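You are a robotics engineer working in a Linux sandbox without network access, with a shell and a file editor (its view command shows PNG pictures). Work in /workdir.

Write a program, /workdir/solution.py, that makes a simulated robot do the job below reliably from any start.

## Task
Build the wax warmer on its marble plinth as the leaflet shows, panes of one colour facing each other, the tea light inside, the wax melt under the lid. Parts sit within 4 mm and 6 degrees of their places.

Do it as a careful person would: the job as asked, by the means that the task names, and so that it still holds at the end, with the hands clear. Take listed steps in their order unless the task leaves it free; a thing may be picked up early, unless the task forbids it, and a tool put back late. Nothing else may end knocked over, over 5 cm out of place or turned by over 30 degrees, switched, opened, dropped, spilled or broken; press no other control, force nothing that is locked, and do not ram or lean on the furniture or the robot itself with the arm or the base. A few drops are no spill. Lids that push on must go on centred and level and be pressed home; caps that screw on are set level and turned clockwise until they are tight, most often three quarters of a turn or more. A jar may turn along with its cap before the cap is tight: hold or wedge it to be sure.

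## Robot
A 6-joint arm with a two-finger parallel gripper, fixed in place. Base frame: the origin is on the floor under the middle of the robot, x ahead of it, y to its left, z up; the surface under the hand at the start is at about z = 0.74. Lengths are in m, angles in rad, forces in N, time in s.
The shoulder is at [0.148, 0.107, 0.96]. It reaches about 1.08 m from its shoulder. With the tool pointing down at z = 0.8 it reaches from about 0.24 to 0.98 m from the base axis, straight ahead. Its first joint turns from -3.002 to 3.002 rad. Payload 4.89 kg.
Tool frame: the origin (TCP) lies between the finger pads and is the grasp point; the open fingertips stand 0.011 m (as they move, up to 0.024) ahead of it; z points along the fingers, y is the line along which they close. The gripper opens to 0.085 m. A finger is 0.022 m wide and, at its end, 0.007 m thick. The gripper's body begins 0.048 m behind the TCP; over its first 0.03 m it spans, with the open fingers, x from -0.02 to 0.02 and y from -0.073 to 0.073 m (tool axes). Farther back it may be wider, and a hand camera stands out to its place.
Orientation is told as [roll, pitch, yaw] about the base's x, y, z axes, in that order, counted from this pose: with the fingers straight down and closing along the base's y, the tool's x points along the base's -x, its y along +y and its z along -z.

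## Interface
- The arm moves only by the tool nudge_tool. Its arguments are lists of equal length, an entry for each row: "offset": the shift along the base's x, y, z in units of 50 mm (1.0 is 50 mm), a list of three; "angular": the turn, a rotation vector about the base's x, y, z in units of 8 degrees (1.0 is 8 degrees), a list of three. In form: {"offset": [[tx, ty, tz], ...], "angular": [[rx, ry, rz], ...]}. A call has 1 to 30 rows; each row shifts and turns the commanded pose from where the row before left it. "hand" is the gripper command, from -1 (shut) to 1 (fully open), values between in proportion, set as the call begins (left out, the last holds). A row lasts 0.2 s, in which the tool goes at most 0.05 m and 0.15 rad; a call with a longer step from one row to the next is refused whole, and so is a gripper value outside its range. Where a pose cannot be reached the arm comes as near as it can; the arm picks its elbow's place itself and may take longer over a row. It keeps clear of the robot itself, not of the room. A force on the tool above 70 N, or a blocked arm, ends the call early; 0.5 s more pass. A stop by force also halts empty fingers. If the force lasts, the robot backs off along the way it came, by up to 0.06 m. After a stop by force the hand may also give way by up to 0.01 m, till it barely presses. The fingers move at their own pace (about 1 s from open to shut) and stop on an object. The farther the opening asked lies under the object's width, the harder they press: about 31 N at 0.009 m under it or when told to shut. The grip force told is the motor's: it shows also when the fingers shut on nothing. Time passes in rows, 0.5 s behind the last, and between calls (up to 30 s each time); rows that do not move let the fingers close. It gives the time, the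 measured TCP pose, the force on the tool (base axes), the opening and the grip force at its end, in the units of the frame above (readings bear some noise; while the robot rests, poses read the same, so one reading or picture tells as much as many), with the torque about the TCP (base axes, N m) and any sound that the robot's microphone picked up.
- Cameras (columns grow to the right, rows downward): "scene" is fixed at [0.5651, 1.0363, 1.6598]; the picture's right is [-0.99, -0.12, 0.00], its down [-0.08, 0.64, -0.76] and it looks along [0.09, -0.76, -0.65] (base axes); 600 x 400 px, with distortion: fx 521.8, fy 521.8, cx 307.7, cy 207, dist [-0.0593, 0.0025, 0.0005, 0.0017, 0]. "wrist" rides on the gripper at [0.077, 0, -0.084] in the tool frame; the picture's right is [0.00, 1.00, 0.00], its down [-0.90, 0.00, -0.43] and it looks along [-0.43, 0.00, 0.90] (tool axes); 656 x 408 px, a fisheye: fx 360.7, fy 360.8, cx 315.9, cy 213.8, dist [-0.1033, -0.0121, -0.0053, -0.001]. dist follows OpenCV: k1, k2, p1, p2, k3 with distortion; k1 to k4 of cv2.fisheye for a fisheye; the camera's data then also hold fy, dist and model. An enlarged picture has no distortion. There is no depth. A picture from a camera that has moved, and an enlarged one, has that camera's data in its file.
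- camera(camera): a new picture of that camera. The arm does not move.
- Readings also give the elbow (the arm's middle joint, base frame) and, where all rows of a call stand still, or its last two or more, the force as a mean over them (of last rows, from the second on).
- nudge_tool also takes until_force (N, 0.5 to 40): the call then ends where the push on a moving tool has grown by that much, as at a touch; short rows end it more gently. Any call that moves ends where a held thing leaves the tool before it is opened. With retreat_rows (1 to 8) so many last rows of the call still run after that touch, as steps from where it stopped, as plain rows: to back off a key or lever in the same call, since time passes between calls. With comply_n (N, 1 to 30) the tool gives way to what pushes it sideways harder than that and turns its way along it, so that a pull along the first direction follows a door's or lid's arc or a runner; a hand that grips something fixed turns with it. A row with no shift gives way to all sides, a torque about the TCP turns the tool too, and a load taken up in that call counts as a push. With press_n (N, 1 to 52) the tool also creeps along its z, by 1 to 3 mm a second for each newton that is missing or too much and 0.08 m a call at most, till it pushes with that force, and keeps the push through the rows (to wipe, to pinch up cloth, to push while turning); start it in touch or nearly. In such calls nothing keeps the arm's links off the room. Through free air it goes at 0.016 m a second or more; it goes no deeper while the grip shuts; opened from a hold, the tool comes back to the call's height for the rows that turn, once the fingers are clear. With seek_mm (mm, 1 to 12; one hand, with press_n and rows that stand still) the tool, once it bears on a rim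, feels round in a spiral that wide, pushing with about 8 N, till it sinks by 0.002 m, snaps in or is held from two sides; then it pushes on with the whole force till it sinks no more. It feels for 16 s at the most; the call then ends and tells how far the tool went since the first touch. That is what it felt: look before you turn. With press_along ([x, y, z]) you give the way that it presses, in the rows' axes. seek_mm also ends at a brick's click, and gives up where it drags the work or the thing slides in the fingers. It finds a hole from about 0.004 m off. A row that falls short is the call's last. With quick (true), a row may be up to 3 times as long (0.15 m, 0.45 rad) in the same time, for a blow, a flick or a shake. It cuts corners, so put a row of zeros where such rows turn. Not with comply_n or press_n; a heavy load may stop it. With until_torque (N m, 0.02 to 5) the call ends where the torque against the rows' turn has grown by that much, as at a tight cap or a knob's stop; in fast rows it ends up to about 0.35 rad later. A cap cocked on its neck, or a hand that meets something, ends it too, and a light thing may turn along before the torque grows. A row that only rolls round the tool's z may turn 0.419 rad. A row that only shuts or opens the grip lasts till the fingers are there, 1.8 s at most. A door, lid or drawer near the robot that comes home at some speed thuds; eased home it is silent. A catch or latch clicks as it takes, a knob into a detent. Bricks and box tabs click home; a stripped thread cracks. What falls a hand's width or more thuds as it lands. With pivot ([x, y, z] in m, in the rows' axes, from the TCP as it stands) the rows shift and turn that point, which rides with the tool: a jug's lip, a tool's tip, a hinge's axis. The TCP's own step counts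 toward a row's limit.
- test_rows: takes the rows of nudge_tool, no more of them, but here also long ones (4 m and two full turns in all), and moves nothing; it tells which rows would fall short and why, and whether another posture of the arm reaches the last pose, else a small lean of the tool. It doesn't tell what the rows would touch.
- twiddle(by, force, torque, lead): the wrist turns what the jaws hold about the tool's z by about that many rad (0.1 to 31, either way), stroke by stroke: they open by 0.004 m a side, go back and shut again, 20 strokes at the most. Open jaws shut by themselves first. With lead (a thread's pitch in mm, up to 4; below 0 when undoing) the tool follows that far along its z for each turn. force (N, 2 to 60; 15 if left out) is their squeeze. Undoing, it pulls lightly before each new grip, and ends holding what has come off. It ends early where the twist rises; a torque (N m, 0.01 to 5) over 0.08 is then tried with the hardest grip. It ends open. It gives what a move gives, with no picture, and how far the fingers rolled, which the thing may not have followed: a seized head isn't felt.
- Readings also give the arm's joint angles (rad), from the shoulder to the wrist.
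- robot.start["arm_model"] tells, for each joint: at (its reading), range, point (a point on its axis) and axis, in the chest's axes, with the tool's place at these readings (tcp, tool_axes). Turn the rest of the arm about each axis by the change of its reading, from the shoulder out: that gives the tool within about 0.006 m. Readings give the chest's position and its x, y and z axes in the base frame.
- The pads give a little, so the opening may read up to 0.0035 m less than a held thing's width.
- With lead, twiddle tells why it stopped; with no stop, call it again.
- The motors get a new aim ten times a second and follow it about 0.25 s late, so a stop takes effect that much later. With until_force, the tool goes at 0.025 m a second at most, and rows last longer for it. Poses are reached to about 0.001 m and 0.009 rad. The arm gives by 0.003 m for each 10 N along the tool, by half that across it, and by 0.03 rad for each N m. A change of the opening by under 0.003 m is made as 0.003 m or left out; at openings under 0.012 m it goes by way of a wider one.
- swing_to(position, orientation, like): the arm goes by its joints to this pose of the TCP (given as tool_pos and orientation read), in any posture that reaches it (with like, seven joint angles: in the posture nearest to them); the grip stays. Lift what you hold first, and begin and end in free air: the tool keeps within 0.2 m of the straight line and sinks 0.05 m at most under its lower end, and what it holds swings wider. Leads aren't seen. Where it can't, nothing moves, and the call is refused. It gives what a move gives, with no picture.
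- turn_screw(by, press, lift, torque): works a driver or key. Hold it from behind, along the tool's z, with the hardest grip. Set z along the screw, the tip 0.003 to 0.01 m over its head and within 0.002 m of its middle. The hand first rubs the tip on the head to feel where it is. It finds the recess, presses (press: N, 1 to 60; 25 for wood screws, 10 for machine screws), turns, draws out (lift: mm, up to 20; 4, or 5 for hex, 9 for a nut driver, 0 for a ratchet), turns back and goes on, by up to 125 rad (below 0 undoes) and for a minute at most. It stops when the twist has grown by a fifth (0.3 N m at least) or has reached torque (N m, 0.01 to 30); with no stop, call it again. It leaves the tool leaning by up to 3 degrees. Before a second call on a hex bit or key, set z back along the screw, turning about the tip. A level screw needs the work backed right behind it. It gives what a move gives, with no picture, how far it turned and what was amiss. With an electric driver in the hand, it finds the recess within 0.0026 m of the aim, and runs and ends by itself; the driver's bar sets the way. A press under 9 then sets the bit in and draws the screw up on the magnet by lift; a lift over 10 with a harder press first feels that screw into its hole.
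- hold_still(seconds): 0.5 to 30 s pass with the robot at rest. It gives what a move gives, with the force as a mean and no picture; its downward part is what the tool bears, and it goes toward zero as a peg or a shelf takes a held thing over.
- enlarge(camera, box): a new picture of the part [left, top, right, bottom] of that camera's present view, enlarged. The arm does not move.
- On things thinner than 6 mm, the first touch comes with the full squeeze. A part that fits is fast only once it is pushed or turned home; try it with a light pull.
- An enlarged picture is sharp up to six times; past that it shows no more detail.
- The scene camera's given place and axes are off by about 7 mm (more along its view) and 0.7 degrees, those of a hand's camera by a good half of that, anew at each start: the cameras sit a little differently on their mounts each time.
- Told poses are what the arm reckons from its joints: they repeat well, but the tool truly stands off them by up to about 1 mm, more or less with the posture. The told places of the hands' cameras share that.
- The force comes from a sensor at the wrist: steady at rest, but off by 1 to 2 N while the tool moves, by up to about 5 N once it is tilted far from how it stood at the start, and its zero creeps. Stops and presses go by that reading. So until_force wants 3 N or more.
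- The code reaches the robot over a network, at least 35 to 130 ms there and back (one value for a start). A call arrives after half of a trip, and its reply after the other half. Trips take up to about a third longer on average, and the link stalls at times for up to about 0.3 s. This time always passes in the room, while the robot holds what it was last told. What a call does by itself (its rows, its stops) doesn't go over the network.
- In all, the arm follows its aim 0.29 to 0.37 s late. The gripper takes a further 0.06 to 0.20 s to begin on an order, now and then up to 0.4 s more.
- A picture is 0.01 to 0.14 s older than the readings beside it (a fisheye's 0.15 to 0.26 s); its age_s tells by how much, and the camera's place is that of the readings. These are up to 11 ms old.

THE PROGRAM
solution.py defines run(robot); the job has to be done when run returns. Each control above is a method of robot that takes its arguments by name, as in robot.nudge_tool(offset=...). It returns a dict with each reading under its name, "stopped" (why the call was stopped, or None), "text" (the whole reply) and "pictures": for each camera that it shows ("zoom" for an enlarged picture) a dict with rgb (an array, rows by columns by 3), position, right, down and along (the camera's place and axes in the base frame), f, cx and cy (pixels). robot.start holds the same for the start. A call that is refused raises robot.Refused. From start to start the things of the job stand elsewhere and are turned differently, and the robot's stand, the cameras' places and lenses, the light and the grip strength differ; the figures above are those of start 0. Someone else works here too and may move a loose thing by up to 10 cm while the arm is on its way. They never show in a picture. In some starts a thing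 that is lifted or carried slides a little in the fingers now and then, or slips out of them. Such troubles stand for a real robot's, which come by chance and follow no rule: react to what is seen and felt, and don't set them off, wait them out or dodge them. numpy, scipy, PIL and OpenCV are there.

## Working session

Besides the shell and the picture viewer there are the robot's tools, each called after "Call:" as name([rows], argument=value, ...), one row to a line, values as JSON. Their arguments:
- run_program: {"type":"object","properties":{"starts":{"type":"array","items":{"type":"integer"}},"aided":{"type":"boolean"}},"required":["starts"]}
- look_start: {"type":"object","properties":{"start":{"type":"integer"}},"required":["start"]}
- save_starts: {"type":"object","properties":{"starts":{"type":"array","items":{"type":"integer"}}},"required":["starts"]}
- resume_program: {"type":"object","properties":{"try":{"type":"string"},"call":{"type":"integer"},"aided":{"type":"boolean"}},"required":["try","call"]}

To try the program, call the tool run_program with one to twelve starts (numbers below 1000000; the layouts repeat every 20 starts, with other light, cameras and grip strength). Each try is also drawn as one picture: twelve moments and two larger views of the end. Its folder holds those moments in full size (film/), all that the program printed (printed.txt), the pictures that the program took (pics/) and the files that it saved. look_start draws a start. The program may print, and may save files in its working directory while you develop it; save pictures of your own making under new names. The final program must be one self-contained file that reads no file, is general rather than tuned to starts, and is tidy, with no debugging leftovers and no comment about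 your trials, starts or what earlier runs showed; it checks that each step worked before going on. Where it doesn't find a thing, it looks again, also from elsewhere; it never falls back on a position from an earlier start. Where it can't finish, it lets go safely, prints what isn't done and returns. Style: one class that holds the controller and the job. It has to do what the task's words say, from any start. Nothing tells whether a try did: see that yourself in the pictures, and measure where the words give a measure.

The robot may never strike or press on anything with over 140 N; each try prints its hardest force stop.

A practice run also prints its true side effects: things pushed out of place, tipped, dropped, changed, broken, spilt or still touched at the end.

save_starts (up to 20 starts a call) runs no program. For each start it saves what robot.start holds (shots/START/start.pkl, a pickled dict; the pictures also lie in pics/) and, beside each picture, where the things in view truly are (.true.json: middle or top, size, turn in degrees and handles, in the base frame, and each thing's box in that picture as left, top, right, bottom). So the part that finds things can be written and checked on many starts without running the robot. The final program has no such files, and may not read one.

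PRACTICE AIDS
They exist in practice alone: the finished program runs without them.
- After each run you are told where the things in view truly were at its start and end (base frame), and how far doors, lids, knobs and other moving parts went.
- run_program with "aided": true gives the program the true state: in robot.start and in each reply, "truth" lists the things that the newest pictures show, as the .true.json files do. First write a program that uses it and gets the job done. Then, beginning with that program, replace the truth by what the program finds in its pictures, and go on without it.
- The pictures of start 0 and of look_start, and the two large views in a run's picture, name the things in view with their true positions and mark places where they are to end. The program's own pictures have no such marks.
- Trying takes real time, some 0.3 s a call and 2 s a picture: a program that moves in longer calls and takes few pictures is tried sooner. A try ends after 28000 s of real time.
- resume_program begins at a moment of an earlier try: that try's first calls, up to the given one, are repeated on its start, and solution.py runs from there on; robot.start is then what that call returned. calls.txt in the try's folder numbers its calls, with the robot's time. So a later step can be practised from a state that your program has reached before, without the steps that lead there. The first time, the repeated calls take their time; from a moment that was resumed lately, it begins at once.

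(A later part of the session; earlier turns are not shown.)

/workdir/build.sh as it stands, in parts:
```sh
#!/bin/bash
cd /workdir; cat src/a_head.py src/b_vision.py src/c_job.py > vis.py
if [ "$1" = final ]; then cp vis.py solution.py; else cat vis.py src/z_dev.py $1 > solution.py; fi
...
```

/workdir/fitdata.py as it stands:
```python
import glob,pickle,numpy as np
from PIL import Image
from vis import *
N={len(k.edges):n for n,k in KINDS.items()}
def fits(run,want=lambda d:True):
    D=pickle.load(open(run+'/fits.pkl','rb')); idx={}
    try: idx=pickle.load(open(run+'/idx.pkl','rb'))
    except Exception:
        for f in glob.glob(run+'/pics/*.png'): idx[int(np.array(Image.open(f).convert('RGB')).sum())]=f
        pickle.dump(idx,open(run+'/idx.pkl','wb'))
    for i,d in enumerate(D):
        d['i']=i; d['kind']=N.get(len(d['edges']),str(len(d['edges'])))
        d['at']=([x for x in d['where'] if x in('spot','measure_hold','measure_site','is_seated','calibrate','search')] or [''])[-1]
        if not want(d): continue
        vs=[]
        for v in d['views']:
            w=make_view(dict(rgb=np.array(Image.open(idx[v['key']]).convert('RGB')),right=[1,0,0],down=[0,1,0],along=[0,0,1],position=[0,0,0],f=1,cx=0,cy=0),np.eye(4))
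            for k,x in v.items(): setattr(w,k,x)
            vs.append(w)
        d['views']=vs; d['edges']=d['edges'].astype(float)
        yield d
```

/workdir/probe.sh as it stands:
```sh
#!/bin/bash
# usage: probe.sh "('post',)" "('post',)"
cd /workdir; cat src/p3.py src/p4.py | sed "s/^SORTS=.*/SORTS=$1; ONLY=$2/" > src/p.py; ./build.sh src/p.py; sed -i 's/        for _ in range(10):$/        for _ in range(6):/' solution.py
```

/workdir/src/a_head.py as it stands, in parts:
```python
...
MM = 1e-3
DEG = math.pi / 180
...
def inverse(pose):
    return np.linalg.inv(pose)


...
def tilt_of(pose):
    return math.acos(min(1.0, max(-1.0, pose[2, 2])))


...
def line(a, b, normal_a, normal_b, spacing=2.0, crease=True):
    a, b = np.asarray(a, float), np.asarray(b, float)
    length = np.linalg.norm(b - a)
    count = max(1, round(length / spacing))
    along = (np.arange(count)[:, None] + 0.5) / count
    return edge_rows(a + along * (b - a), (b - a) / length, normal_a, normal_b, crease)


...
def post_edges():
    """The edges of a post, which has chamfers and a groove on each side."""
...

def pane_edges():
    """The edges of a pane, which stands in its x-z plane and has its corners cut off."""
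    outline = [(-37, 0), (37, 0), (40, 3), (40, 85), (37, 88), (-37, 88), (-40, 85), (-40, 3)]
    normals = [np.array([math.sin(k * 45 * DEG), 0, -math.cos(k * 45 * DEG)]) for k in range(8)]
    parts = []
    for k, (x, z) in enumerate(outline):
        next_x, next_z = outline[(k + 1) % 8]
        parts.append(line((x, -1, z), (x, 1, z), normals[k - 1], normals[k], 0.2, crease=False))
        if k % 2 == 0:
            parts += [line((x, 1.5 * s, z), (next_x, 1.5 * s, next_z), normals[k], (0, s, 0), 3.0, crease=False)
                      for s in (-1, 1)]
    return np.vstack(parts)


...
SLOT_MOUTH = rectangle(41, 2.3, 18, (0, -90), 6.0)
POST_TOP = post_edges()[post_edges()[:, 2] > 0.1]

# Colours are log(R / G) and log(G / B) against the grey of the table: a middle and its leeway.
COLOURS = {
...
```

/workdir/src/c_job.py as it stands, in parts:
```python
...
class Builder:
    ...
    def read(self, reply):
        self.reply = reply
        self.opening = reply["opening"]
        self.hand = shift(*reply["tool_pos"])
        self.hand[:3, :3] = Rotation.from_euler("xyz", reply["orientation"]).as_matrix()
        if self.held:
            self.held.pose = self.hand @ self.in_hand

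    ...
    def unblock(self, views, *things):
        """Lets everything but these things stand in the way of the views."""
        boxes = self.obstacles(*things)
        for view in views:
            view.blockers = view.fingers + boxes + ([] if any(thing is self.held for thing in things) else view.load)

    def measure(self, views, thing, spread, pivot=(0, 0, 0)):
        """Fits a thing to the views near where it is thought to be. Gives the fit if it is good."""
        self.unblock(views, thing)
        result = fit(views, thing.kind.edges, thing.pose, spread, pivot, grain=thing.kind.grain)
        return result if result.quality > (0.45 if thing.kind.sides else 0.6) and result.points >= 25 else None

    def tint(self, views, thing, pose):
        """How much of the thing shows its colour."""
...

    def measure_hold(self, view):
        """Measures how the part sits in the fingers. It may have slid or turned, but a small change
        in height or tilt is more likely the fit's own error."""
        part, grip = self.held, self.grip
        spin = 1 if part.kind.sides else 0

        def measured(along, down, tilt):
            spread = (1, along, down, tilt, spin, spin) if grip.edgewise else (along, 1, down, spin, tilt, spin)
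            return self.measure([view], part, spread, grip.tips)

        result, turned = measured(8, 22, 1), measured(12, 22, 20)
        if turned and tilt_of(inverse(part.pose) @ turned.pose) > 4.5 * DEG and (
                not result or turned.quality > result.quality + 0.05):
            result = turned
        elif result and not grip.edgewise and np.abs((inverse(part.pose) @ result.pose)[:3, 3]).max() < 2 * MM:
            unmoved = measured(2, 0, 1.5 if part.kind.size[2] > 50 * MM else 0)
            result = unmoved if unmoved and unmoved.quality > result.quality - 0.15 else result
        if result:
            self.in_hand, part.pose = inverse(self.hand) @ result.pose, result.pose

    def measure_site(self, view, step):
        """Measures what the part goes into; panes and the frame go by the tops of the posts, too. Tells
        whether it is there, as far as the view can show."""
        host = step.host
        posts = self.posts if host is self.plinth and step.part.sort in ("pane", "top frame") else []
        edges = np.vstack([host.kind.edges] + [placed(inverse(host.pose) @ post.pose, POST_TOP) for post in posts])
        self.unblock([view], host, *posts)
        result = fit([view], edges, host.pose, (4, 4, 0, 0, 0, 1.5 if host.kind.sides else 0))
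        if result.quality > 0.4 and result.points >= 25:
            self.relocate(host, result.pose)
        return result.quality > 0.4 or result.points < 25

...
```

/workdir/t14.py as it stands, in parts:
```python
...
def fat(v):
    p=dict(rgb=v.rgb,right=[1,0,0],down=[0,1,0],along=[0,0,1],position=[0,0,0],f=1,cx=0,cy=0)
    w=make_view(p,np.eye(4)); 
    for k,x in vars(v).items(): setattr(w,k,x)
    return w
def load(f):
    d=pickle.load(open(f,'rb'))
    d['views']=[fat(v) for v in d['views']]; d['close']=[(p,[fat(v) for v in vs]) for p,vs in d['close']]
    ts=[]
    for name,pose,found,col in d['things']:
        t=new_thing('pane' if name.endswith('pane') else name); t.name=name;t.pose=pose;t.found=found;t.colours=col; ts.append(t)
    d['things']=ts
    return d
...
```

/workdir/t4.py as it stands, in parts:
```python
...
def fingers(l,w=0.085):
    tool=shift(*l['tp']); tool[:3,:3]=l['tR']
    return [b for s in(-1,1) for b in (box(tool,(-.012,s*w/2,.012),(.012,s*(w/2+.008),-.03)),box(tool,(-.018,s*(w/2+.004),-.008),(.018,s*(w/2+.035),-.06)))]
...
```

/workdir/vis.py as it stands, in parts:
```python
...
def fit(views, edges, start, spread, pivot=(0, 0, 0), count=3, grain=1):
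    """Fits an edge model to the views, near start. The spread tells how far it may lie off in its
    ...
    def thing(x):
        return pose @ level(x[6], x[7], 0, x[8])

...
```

View /workdir/m.png

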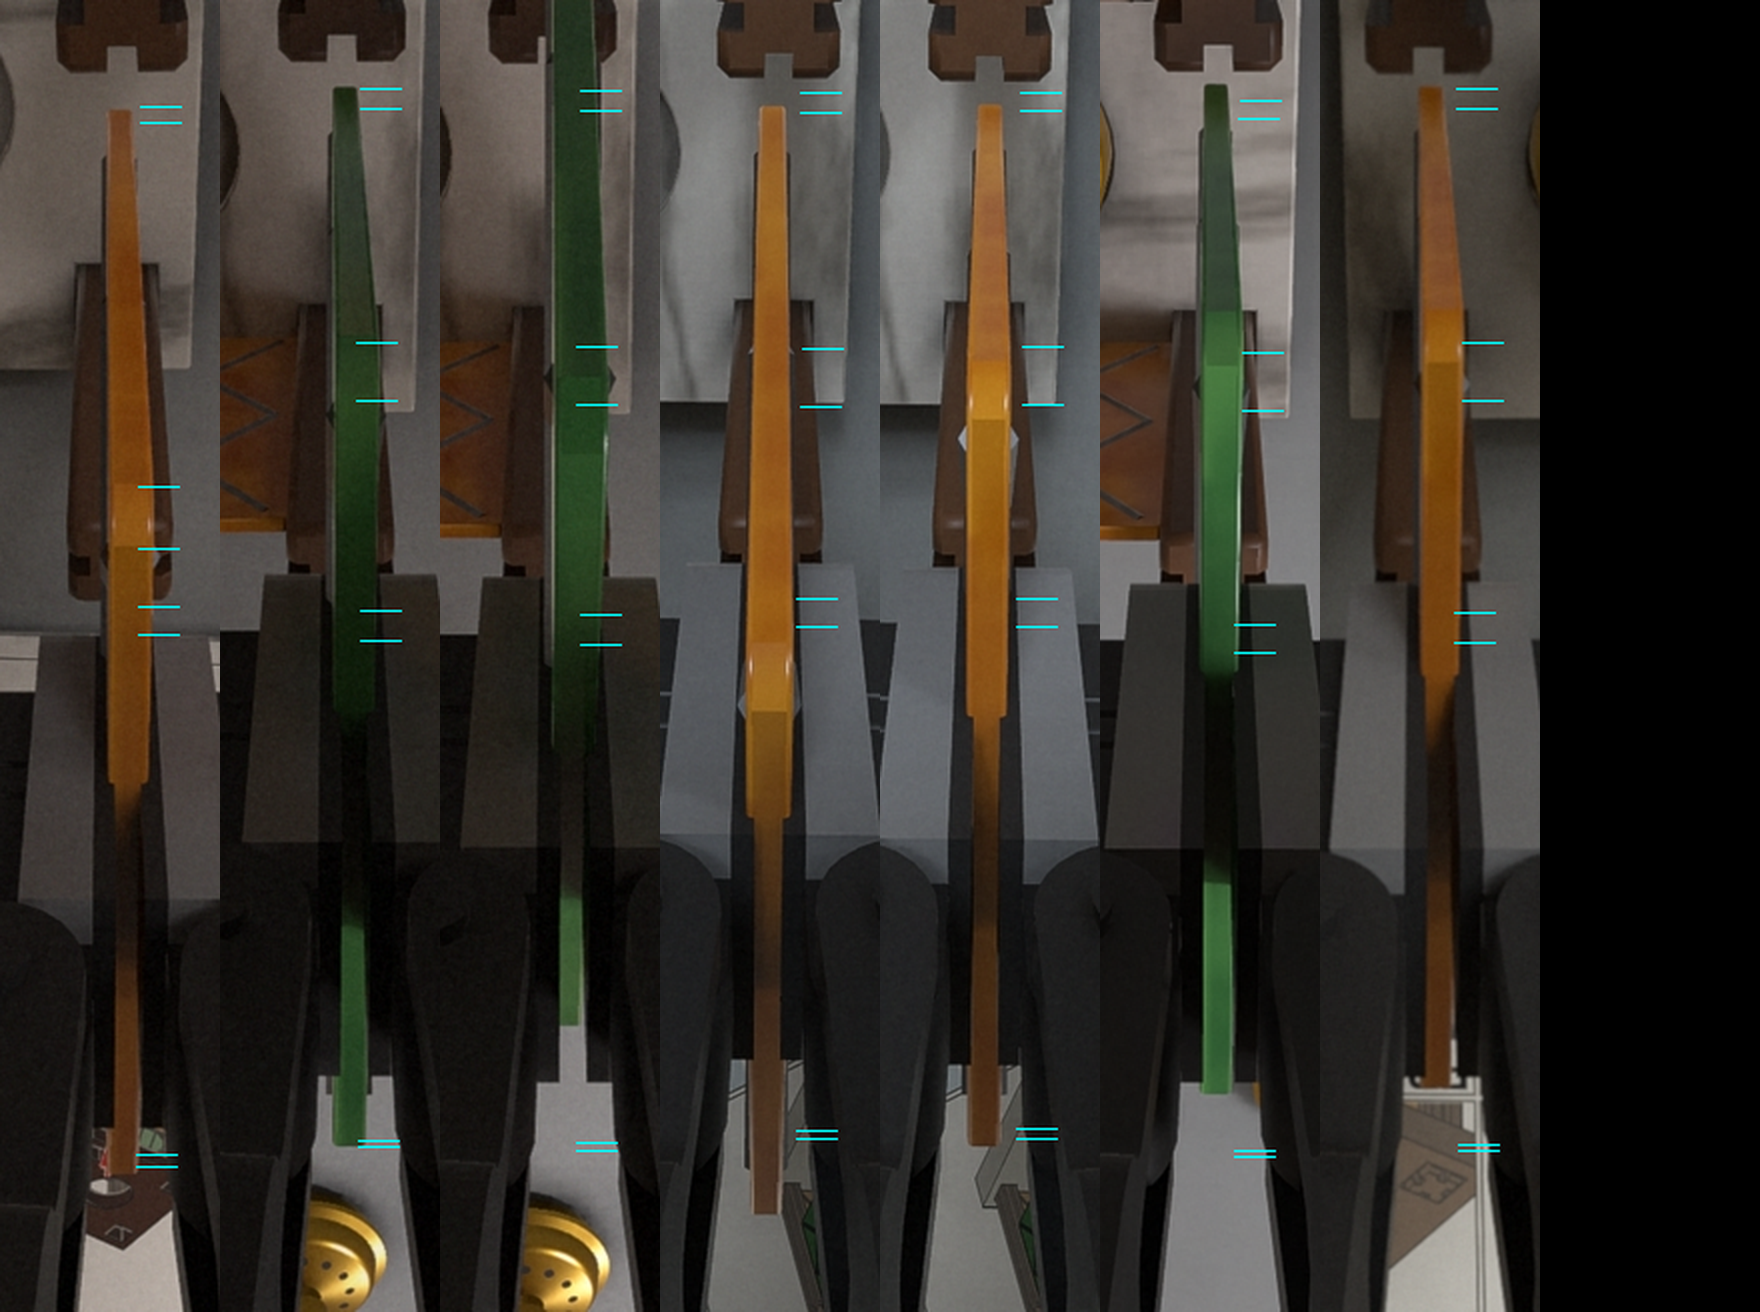

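```bash
cd /workdir && cat > t29.py <<'EOF'
from fitdata import *
import sys,vis
def pane_edges2(sp,crease):
    outline = [(-37, 0), (37, 0), (40, 3), (40, 85), (37, 88), (-37, 88), (-40, 85), (-40, 3)]
    normals = [np.array([math.sin(k * 45 * DEG), 0, -math.cos(k * 45 * DEG)]) for k in range(8)]
    parts = []
    for k, (x, z) in enumerate(outline):
        next_x, next_z = outline[(k + 1) % 8]
        parts.append(line((x, -1, z), (x, 1, z), normals[k - 1], normals[k], sp, crease=crease))
        if k % 2 == 0:
            parts += [line((x, 1.5 * s, z), (next_x, 1.5 * s, next_z), normals[k], (0, s, 0), 3.0, crease=False) for s in (-1, 1)]
    return np.vstack(parts)
def six(p): return np.r_[p[:3,3]*1000,np.degrees(Rotation.from_matrix(p[:3,:3]).as_rotvec())].round(1)
if __name__=='__main__':
  out=[]
  for run in sys.argv[2:]:
    for d in fits(run,lambda d:d['kind']=='pane' and d['at']=='measure_hold' and list(d['spread'])==[8,1,22,1,1,1]):
        v=d['views'][0]; v.fields={}
        out.append((run[5:],d['i'],v,d['start'],d['a'][0]))
  for o in out:
    for k in('image','smooth_rgb','fields'): delattr(o[2],k)
  pickle.dump(out,open(sys.argv[1],'wb')); print(len(out))
EOF
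python t29.py holds.pkl $(ls -d runs/017_* runs/018_* runs/021_* | while read r; do [ -f $r/fits.pkl ] && echo $r; done); ls -la holds.pkl
cat > t30.py <<'EOF'
from t29 import *
from t14 import fat
H=pickle.load(open('holds.pkl','rb')); part=int(sys.argv[1])
E=pane_edges2(0.15,True)
for run,i,v,start,piv in H[part::2]:
    v=fat(v); s='%s %3d '%(run,i)
    for sp in ((2,1,0,1,1.5,1),(8,1,22,1,1,1),(12,1,22,1,20,1)):
        r=fit([v],E,start,sp,piv); x=six(inverse(start)@r.pose); s+=' | %5.1f %5.1f %5.1f q %.2f'%(x[0],x[2],x[4],r.quality)
    print(s,flush=True)
EOF
export OMP_NUM_THREADS=1; (python t30.py 0 > a.txt & python t30.py 1 > b.txt; wait); sort a.txt b.txt
```

```text
126
-rw-r--r-- 1 agent agent 163357221 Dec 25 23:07 holds.pkl
017_start52  56  |   1.1   0.0  -0.5 q 0.99 |   1.2  -0.1  -0.5 q 0.99 |   1.2  -0.1  -0.5 q 0.99
017_start52  63  |   1.0   0.0  -0.4 q 0.99 |   1.1  -0.2  -0.4 q 0.98 |   1.1  -0.2  -0.4 q 0.99
017_start52  70  |  -1.8   0.0  -0.8 q 0.84 |  -0.7  -6.3  -0.1 q 0.94 |  -0.7  -6.3  -0.1 q 0.94
017_start52  76  |  -0.5   0.0  -0.6 q 0.94 |  -0.4  -0.3  -0.5 q 0.94 |  -0.4  -0.3  -0.6 q 0.93
017_start53  80  |  -0.0   0.0  -0.1 q 0.88 |   0.0  -0.1  -0.1 q 0.86 |   0.0  -0.1  -0.1 q 0.88
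017_start53  87  |  -0.0   0.0  -1.4 q 0.77 |   1.4  -7.5  -0.6 q 0.91 |   1.4  -7.5  -0.6 q 0.91
017_start53  93  |   0.0   0.0  -0.0 q 0.75 |   0.2  -0.4   0.0 q 0.85 |   0.2  -0.4   0.0 q 0.85
017_start53 100  |  -1.0   0.0  -0.3 q 0.78 |  -0.1  -4.7   0.3 q 0.84 |   0.1  -3.1  -2.5 q 0.77
017_start54  56  |   0.9   0.0  -0.0 q 0.94 |   0.9   0.1  -0.0 q 0.94 |   0.9   0.1  -0.0 q 0.94
017_start54  63  |   0.7   0.0   0.0 q 0.93 |   0.8  -0.1   0.0 q 0.93 |   0.8  -0.1   0.0 q 0.94
017_start54  70  |   0.2   0.0   0.1 q 0.92 |   0.3  -0.2   0.1 q 0.92 |   0.3  -0.1   0.1 q 0.92
017_start54  77  |   0.3   0.0   0.3 q 0.92 |   0.3  -0.0   0.3 q 0.92 |   0.3  -0.0   0.3 q 0.92
017_start55  56  |   0.3   0.0   0.1 q 0.94 |   0.2   0.2   0.1 q 0.93 |   0.2   0.2   0.1 q 0.93
017_start55  63  |  -0.3   0.0  -0.1 q 0.90 |  -0.2  -0.4  -0.1 q 0.94 |  -0.2  -0.4  -0.1 q 0.94
017_start55  70  |   0.9   0.0  -0.3 q 0.96 |   0.8   0.2  -0.3 q 0.96 |   0.8   0.2  -0.3 q 0.96
017_start55  77  |  -0.5   0.0   0.1 q 0.96 |  -0.5   0.2   0.1 q 0.94 |  -0.5   0.1   0.1 q 0.94
017_start56  55  |   1.1   0.0  -0.3 q 0.85 |   1.2  -0.8  -0.2 q 0.94 |   1.2  -0.8  -0.2 q 0.94
017_start56  62  |  -0.1   0.0   0.1 q 0.97 |  -0.1   0.0   0.2 q 0.97 |  -0.1   0.0   0.2 q 0.97
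017_start56  69  |   0.1   0.0   0.2 q 0.84 |   0.1  -0.0   0.2 q 0.91 |   0.1  -0.0   0.2 q 0.92
017_start56  76  |   1.1   0.0  -0.3 q 0.92 |   1.2  -0.3  -0.3 q 0.92 |   1.2  -0.3  -0.3 q 0.93
017_start57  56  |  -0.5  -0.0   0.0 q 0.97 |  -0.4  -0.2   0.0 q 0.97 |  -0.4  -0.2   0.0 q 0.97
017_start57  63  |   0.9   0.0   0.0 q 0.94 |   0.9   0.0   0.0 q 0.94 |   0.9   0.0   0.0 q 0.94
017_start57  70  |  -0.2   0.0   0.0 q 0.83 |  -0.1  -0.7   0.1 q 0.92 |  -0.0  -0.7   0.1 q 0.90
017_start57  77  |  -1.2   0.0   0.3 q 0.87 |  -1.0  -0.4   0.4 q 0.86 |  -1.0  -0.4   0.4 q 0.86
017_start58  55  |  -0.1   0.0   0.1 q 0.94 |  -0.1   0.1   0.1 q 0.94 |  -0.1   0.1   0.1 q 0.94
017_start58  62  |   0.7   0.0  -0.0 q 0.92 |   0.5   0.4  -0.1 q 0.94 |   0.5   0.4  -0.1 q 0.94
017_start58  69  |  -0.3   0.0  -0.1 q 0.94 |  -0.2  -0.2  -0.1 q 0.94 |  -0.2  -0.2  -0.1 q 0.94
017_start58  76  |  -0.3   0.0  -0.0 q 0.94 |  -0.2  -0.0  -0.0 q 0.94 |  -0.2  -0.0  -0.0 q 0.94
017_start59  55  |  -0.2   0.0  -0.0 q 0.83 |  -0.0  -0.8   0.0 q 0.88 |  -0.0  -0.8   0.0 q 0.82
017_start59  62  |  -0.3   0.0   0.1 q 0.81 |  -0.1  -0.8   0.2 q 0.88 |   2.8  -2.3  -1.2 q 0.82
017_start59  69  |   0.7   0.0  -0.4 q 0.81 |   1.2  -3.0  -0.1 q 0.92 |   1.2  -3.0  -0.1 q 0.92
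017_start59  75  |   0.2   0.0  -0.2 q 0.83 |   0.3  -0.5  -0.1 q 0.92 |   0.3  -0.5  -0.1 q 0.92
017_start60  55  |  -0.0   0.0   0.2 q 0.93 |  -0.1   0.1   0.2 q 0.94 |  -0.1   0.1   0.2 q 0.94
017_start60  62  |  -0.7   0.0  -0.1 q 0.93 |  -0.4  -1.4   0.1 q 0.94 |   0.0  -3.8   0.5 q 0.95
017_start60  68  |  -0.2   0.0  -0.6 q 0.80 |   0.7  -4.9   0.1 q 0.93 |   0.7  -4.9   0.1 q 0.93
017_start60  74  |   1.3   0.0  -0.3 q 0.89 |   1.4  -0.1  -0.3 q 0.89 |   1.4  -0.1  -0.3 q 0.89
017_start61  56  |   0.4   0.0   0.0 q 0.88 |   0.5  -0.0  -0.0 q 0.96 |   0.4  -0.0   0.0 q 0.96
017_start61  63  |  -0.1   0.0   0.1 q 0.87 |   0.0  -0.2   0.1 q 0.92 |   0.0  -0.2   0.1 q 0.91
017_start61  70  |  -0.4   0.0   0.2 q 0.88 |  -0.4  -0.1   0.2 q 0.88 |  -0.4  -0.1   0.2 q 0.90
017_start61  77  |   0.7   0.0   0.1 q 0.91 |   0.6   0.2   0.1 q 0.92 |   0.6   0.1   0.1 q 0.92
017_start62  55  |  -0.3   0.0  -0.1 q 0.94 |  -0.2  -0.2  -0.1 q 0.95 |  -0.2  -0.2  -0.1 q 0.95
017_start62  62  |  -0.0   0.0  -0.0 q 0.98 |  -0.1   0.1  -0.0 q 0.98 |  -0.1   0.1  -0.0 q 0.98
017_start62  69  |  -0.5   0.0   0.1 q 0.97 |  -0.5   0.1   0.1 q 0.97 |  -0.5   0.1   0.1 q 0.97
017_start62  76  |  -0.1   0.0  -0.1 q 0.96 |  -0.2   0.2  -0.1 q 0.95 |  -0.2   0.2  -0.1 q 0.95
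017_start63  70  |  -0.2   0.0   0.0 q 0.96 |  -0.2   0.0   0.0 q 0.96 |  -0.2   0.0   0.0 q 0.96
017_start63  77  |  -0.0   0.0  -0.3 q 0.96 |   0.1  -0.2  -0.3 q 0.95 |   0.1  -0.2  -0.3 q 0.96
017_start63  84  |   0.3   0.0   0.1 q 0.93 |   0.3  -0.1   0.1 q 0.92 |   0.3  -0.1   0.1 q 0.93
017_start63  91  |   1.1   0.0  -0.1 q 0.92 |   1.1  -0.1  -0.1 q 0.93 |   1.1  -0.1  -0.0 q 0.93
018_start20  62  |   1.3   0.0  -0.2 q 0.90 |   1.2   0.3  -0.2 q 0.91 |   1.2   0.3  -0.2 q 0.93
018_start20  86  |   1.0   0.0  -0.2 q 0.90 |   0.9   0.1  -0.2 q 0.91 |   0.9   0.1  -0.2 q 0.91
018_start21  57  |   1.5  -0.1   0.2 q 0.88 |  -0.4   0.6   0.5 q 0.94 |  -0.4   0.6   0.5 q 0.94
018_start21  63  |   1.2   0.0  -0.2 q 0.83 |   1.3  -0.6  -0.0 q 0.93 |   1.3  -0.6  -0.0 q 0.93
018_start21  86  |  -0.1   0.0  -0.1 q 0.95 |   0.0  -0.2  -0.1 q 0.96 |   0.1  -0.3  -0.1 q 0.96
018_start21 111  |   1.2   0.0  -0.2 q 0.83 |   1.3  -0.5  -0.1 q 0.92 |   1.3  -0.5  -0.1 q 0.92
018_start22  68  |   1.2   0.0  -0.3 q 0.83 |   1.3  -0.7  -0.2 q 0.94 |   1.2  -0.6  -0.1 q 0.94
018_start22 100  |   0.2   0.0  -0.1 q 0.92 |   0.2  -0.4  -0.1 q 0.94 |   0.2  -0.4  -0.1 q 0.95
018_start22 125  |   1.2   0.0  -0.3 q 0.92 |   1.3  -0.3  -0.3 q 0.93 |   1.3  -0.3  -0.3 q 0.93
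018_start23 709  |   0.5   0.0  -0.4 q 0.75 |   0.3   0.8  -0.5 q 0.79 |   0.5   2.2  -3.3 q 0.76
018_start24  62  |  -2.5   0.0  -0.2 q 0.85 |  -2.5  -0.3  -0.2 q 0.92 |  -3.0   2.6  -0.6 q 0.90
018_start24 169  |  -0.6   0.0   0.1 q 0.81 |  -0.5  -0.6   0.1 q 0.90 |  -0.5  -0.6   0.1 q 0.88
018_start25 178  |  -1.9   0.0   0.4 q 0.91 |  -1.8  -0.2   0.4 q 0.89 |  -1.8  -0.2   0.4 q 0.89
018_start25 182  |   0.1   0.0   0.3 q 0.82 |   0.2  -0.4   0.4 q 0.91 |   0.1  -0.4   0.4 q 0.91
018_start25 186  |  -0.4   0.0   0.9 q 0.84 |  -0.3  -0.5   0.9 q 0.88 |  -0.3  -0.5   0.9 q 0.88
018_start25 190  |  -0.1   0.0   1.0 q 0.83 |  -0.1  -0.4   1.1 q 0.88 |  -0.0  -0.5   1.1 q 0.89
018_start25 194  |  -0.4   0.0   1.1 q 0.89 |  -0.3  -0.4   1.1 q 0.89 |  -0.3  -0.4   1.1 q 0.89
018_start25 200  |  -0.0   0.0   0.2 q 0.84 |   0.1  -0.5   0.3 q 0.90 |   0.1  -0.5   0.3 q 0.90
018_start25 204  |   0.0   0.0   1.1 q 0.93 |  -0.6   4.9   0.4 q 0.86 |   0.1  -0.3   1.1 q 0.92
018_start25 208  |  -1.6   0.0   1.7 q 0.78 |  -2.7  -3.4   0.7 q 0.84 |  -3.1  -4.5   3.5 q 0.90
018_start25 211  |   0.1   0.0  -0.4 q 0.83 |   2.4  -2.7   1.4 q 0.87 |  -0.3  -1.2   2.5 q 0.91
018_start25 215  |  -0.1   0.0  -0.0 q 0.84 |  -0.2   0.3  -0.1 q 0.85 |  -0.6  -0.8   2.8 q 0.89
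018_start25 219  |   0.3   0.0  -0.7 q 0.82 |   1.5  -1.9   1.5 q 0.89 |  -0.2  -1.0   2.2 q 0.89
018_start25 225  |   0.5   0.0  -0.1 q 0.86 |   0.6  -0.6  -0.1 q 0.95 |   0.6  -0.5  -0.1 q 0.90
018_start25 229  |  -0.6   0.0   1.4 q 0.90 |  -0.7   6.0   0.2 q 0.80 |   0.4  -0.8   1.1 q 0.96
018_start25 233  |  -0.9   0.0   1.7 q 0.85 |  -1.8   7.1   0.6 q 0.79 |  -0.7  -0.5   1.7 q 0.95
018_start25 237  |   0.1   0.0   1.2 q 0.89 |   0.2  -0.1   1.2 q 0.85 |   0.2  -0.1   1.2 q 0.79
018_start25 241  |  -0.3   0.0   0.3 q 0.80 |  -0.1  -0.6   0.4 q 0.89 |  -0.1  -0.6   0.4 q 0.89
018_start25 245  |  -0.5   0.0   1.3 q 0.92 |  -0.4  -0.3   1.3 q 0.91 |  -0.4  -0.3   1.3 q 0.91
018_start25 251  |  -0.3   0.0  -0.6 q 0.76 |   0.7  -5.9   0.1 q 0.93 |   0.7  -5.9   0.1 q 0.88
018_start25 254  |  -0.0   0.0   0.3 q 0.89 |  -0.0  -0.0   0.3 q 0.90 |  -0.0  -0.1   0.3 q 0.90
018_start25 258  |  -0.3   0.0   0.1 q 0.92 |  -0.4   0.1   0.1 q 0.91 |  -0.4   0.1   0.1 q 0.89
018_start25 413  |   1.3   0.0  -0.2 q 0.92 |   1.4  -0.3  -0.1 q 0.94 |   1.3  -0.3  -0.1 q 0.93
018_start26  60  |  -0.2   0.0  -0.0 q 0.82 |  -0.3   0.4  -0.1 q 0.91 |  -0.2   0.4  -0.1 q 0.90
018_start26  93  |   0.5   0.0  -0.0 q 0.92 |   0.6  -0.1  -0.0 q 0.91 |   1.6  -5.4   0.8 q 0.85
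018_start26 120  |   0.8   0.0   0.3 q 0.94 |   0.7   0.2   0.3 q 0.94 |   0.7   0.2   0.3 q 0.94
018_start26 141  |   1.3   0.0  -0.2 q 0.92 |   2.4  -0.6  -0.8 q 0.93 |   2.4  -0.6  -0.8 q 0.93
018_start26 145  |  -0.2   0.0  -0.1 q 0.86 |  -0.3   0.4  -0.1 q 0.89 |  -0.3   0.4  -0.1 q 0.92
021_start20  84  |   0.1   0.0   0.3 q 0.81 |  -0.6   3.9  -0.3 q 0.92 |  -0.6   3.9  -0.3 q 0.93
021_start20 119  |   0.9   0.0  -0.2 q 0.72 |   0.7   0.5  -0.3 q 0.94 |   0.3   2.9  -0.6 q 0.92
021_start20 165  |  -0.2   0.0   0.4 q 0.94 |  -0.3   0.1   0.4 q 0.95 |  -0.0   1.6  -2.4 q 0.79
021_start20 200  |  -0.4   0.0  -0.2 q 0.94 |  -0.5   0.2  -0.2 q 0.94 |  -0.5   0.2  -0.2 q 0.94
021_start22  69  |   2.6  -0.7  -1.9 q 0.84 |   0.4  -0.4  -0.2 q 0.86 |   0.6  -0.5  -0.3 q 0.88
021_start22  73  |   0.1  -0.0  -0.0 q 0.81 |  -0.9   0.0   0.7 q 0.80 |  -1.6   0.3   1.3 q 0.81
021_start22  77  |  -2.2   0.7   1.8 q 0.88 |  -2.7   0.8   2.1 q 0.88 |  -4.4  -0.1   3.2 q 0.81
021_start22  81  |  -2.1   0.7   1.8 q 0.89 |  -1.5   0.7   1.4 q 0.91 |  -2.2   0.8   1.9 q 0.90
021_start22  85  |  -1.2   0.4   1.1 q 0.87 |  -1.1   0.4   0.9 q 0.92 |  -1.6   0.5   1.3 q 0.90
021_start22  89  |  -1.0   0.6   1.5 q 0.87 |  -0.3   0.5   0.9 q 0.88 |  -0.8   0.6   1.3 q 0.88
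021_start22  95  |   1.4   0.0   0.5 q 0.69 |  -0.2   6.8   0.9 q 0.71 |  -3.3   7.3  11.6 q 0.91
021_start22  98  |  -0.2   0.0   1.5 q 0.74 |   0.1  -0.2   0.6 q 0.71 |  -2.9   0.5  10.7 q 0.92
021_start22 102  |  -0.4   0.0   0.4 q 0.72 |  -0.3  -0.4   0.5 q 0.74 |  -3.3   0.3  10.5 q 0.90
021_start22 106  |  -0.9   0.0  -0.2 q 0.74 |  -0.5  -2.1   0.2 q 0.85 | -11.0   3.0  14.0 q 0.86
021_start22 109  |   0.1   0.0   0.1 q 0.81 |   0.2  -0.1   0.1 q 0.80 |  -4.3   1.3  14.1 q 0.80
021_start22 115  |   1.4   0.0  -0.2 q 0.93 |   1.5  -0.3  -0.2 q 0.94 |   1.5  -0.3  -0.2 q 0.93
021_start22 311  |   0.0   0.0   0.1 q 0.96 |   0.0   0.0   0.1 q 0.96 |   0.0   0.0   0.1 q 0.96
021_start22 358  |   0.1   0.0  -0.4 q 0.92 |   0.2  -0.2  -0.3 q 0.92 |   0.2  -0.2  -0.4 q 0.92
021_start23  74  |  -0.9   0.0   0.4 q 0.79 |  -1.1   0.8   0.3 q 0.86 |  -1.0   0.4   0.3 q 0.84
021_start23  78  |  -0.6   0.0   0.7 q 0.88 |  -0.6  -0.1   0.7 q 0.95 |  -0.6  -0.1   0.7 q 0.94
021_start23  82  |   0.1   0.0   0.5 q 0.94 |   0.0   0.1   0.5 q 0.94 |   0.0   0.1   0.5 q 0.94
021_start23 117  |   0.4   0.0  -0.4 q 0.81 |   0.2   0.5  -0.5 q 0.85 |  -0.4   3.1  -1.0 q 0.89
021_start23 158  |   0.1   0.0  -0.2 q 0.83 |   0.2  -0.0  -0.2 q 0.89 |   3.9  -2.0  -1.8 q 0.83
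021_start23 199  |  -0.2   0.0  -0.2 q 0.83 |  -0.9   3.2  -0.6 q 0.86 |  -1.3   5.7  -0.9 q 0.86
021_start23 202  |  -0.2   0.0  -0.0 q 0.71 |  -4.6  -4.1   1.0 q 0.78 |   6.6  -9.7  -4.0 q 0.89
021_start23 205  |   2.1   0.0  -0.7 q 0.56 |  -5.2  -0.2   1.2 q 0.71 |  19.1  -4.4 -12.2 q 0.77
021_start23 208  |  -0.4   0.0   1.8 q 0.55 |  -3.5 -20.1  -0.4 q 0.67 |  31.1  -3.4 -26.2 q 0.78
021_start23 211  |  -0.3   0.0  -1.0 q 0.62 |  -8.4  -3.9  -0.0 q 0.66 |  -8.3  -7.9   3.9 q 0.66
021_start23 216  |   1.9   0.0   0.1 q 0.63 |  -5.1  23.6  -1.6 q 0.75 | -25.7  19.9  15.6 q 0.72
021_start23 219  |   0.1   0.0  -1.8 q 0.59 |  -4.8  -7.4   0.8 q 0.71 |  -8.0 -11.1   6.4 q 0.79
021_start23 222  |  -0.4   0.0   0.9 q 0.71 |   3.9 -16.0   0.1 q 0.77 |   1.4 -12.5   6.1 q 0.88
021_start23 225  |   0.3   0.0  -0.6 q 0.79 |  -4.0  15.2  -0.2 q 0.81 | -11.9   1.3  11.9 q 0.93
021_start24  90  |   1.8   0.0  -0.4 q 0.89 |   2.0  -0.8  -0.3 q 0.98 |   2.0  -0.8  -0.3 q 0.98
021_start24 128  |   0.0   0.0   0.0 q 0.93 |   0.2  -0.3   0.0 q 0.96 |   0.2  -0.3   0.0 q 0.95
021_start24 164  |  -0.6   0.0   0.1 q 0.87 |  -0.7   0.8  -0.0 q 0.90 |  -0.7   0.8  -0.0 q 0.90
021_start24 200  |  -0.3   0.0  -0.3 q 0.88 |  -0.2  -0.2  -0.2 q 0.89 |  -0.2  -0.2  -0.2 q 0.89
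021_start25  74  |   0.3   0.0  -0.1 q 0.90 |   0.5  -0.4  -0.0 q 0.90 |   0.5  -0.4  -0.0 q 0.89
021_start25 107  |   1.3   0.0  -0.2 q 0.88 |   1.2   0.3  -0.2 q 0.91 |   1.2   0.3  -0.2 q 0.91
021_start25 150  |   0.9   0.0   0.0 q 0.89 |   1.0  -0.1   0.0 q 0.90 |   1.0  -0.1   0.0 q 0.90
021_start25 270  |   0.6   0.0   0.1 q 0.78 |   0.7  -0.4   0.1 q 0.87 |   0.7  -0.4   0.1 q 0.87
```

```bash
cd /workdir && python - <<'EOF'
p='src/a_head.py'; s=open(p).read()
def rep(a,b):
    global s
    assert s.count(a)==1,(s.count(a),a)
    s=s.replace(a,b)
rep('''def pane_edges():
    """The edges of a pane, which stands in its x-z plane and has its corners cut off."""
''','''def pane_edges(edge_on=False):
    """The edges of a pane, which stands in its x-z plane and has its corners cut off. Seen edge on,
    it is these corners that tell how it is shifted and turned in its plane."""
''')
rep('''normals[k - 1], normals[k], 0.2, crease=False))''','''normals[k - 1], normals[k], 0.15 if edge_on else 0.2, edge_on))''')
rep('''POST_TOP = post_edges()[post_edges()[:, 2] > 0.1]
''','''POST_TOP = post_edges()[post_edges()[:, 2] > 0.1]
PANE_EDGE_ON = pane_edges(edge_on=True)
''')
open(p,'w').write(s)
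p='src/c_job.py'; s=open(p).read()
rep('''    def measure(self, views, thing, spread, pivot=(0, 0, 0)):
        """Fits a thing to the views near where it is thought to be. Gives the fit if it is good."""
        self.unblock(views, thing)
        result = fit(views, thing.kind.edges, thing.pose, spread, pivot, grain=thing.kind.grain)
''','''    def measure(self, views, thing, spread, pivot=(0, 0, 0)):
        """Fits a thing to the views near where it is thought to be. Gives the fit if it is good."""
        self.unblock(views, thing)
        edge_on = thing is self.held and thing.sort == "pane" and not self.grip.edgewise
        result = fit(views, PANE_EDGE_ON if edge_on else thing.kind.edges, thing.pose, spread, pivot,
                     grain=thing.kind.grain)
''')
a=s.index('    def measure_hold'); b=s.index('    def measure_site')
s=s[:a]+'''    def measure_hold(self, view):
        """Measures how the part sits in the fingers. It may have slid down or turned, but a small
        change in height or tilt, or a rise, is more likely the fit's own error."""
        part, grip = self.held, self.grip
        spin = 1 if part.kind.sides else 0

        def measured(along, down, tilt):
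            spread = (1, along, down, tilt, spin, spin) if grip.edgewise else (along, 1, down, spin, tilt, spin)
            return self.measure([view], part, spread, grip.tips)

        result, turned = measured(8, 22, 1), measured(12, 22, 20)
        if turned and tilt_of(inverse(part.pose) @ turned.pose) > 4.5 * DEG and (
                not result or turned.quality > result.quality + 0.04):
            result = turned
        elif result and not grip.edgewise:
            slide = (inverse(part.pose) @ result.pose)[:3, 3]
            if np.abs(slide).max() < 2 * MM or slide[2] > 2 * MM:
                unmoved = measured(2, 0, 1.5 if part.kind.size[2] > 50 * MM else 0)
                result = unmoved if unmoved and unmoved.quality > result.quality - 0.15 else result
        if result:
            self.in_hand, part.pose = inverse(self.hand) @ result.pose, result.pose

'''+s[b:]
open(p,'w').write(s)
EOF
rm holds.pkl; ./probe.sh "('post',)" "('post',)"; du -sh runs; df -h /workdir | tail -1
```

```text
7.7G	runs
/dev/vda        252G  9.2G   73G  12% /
```

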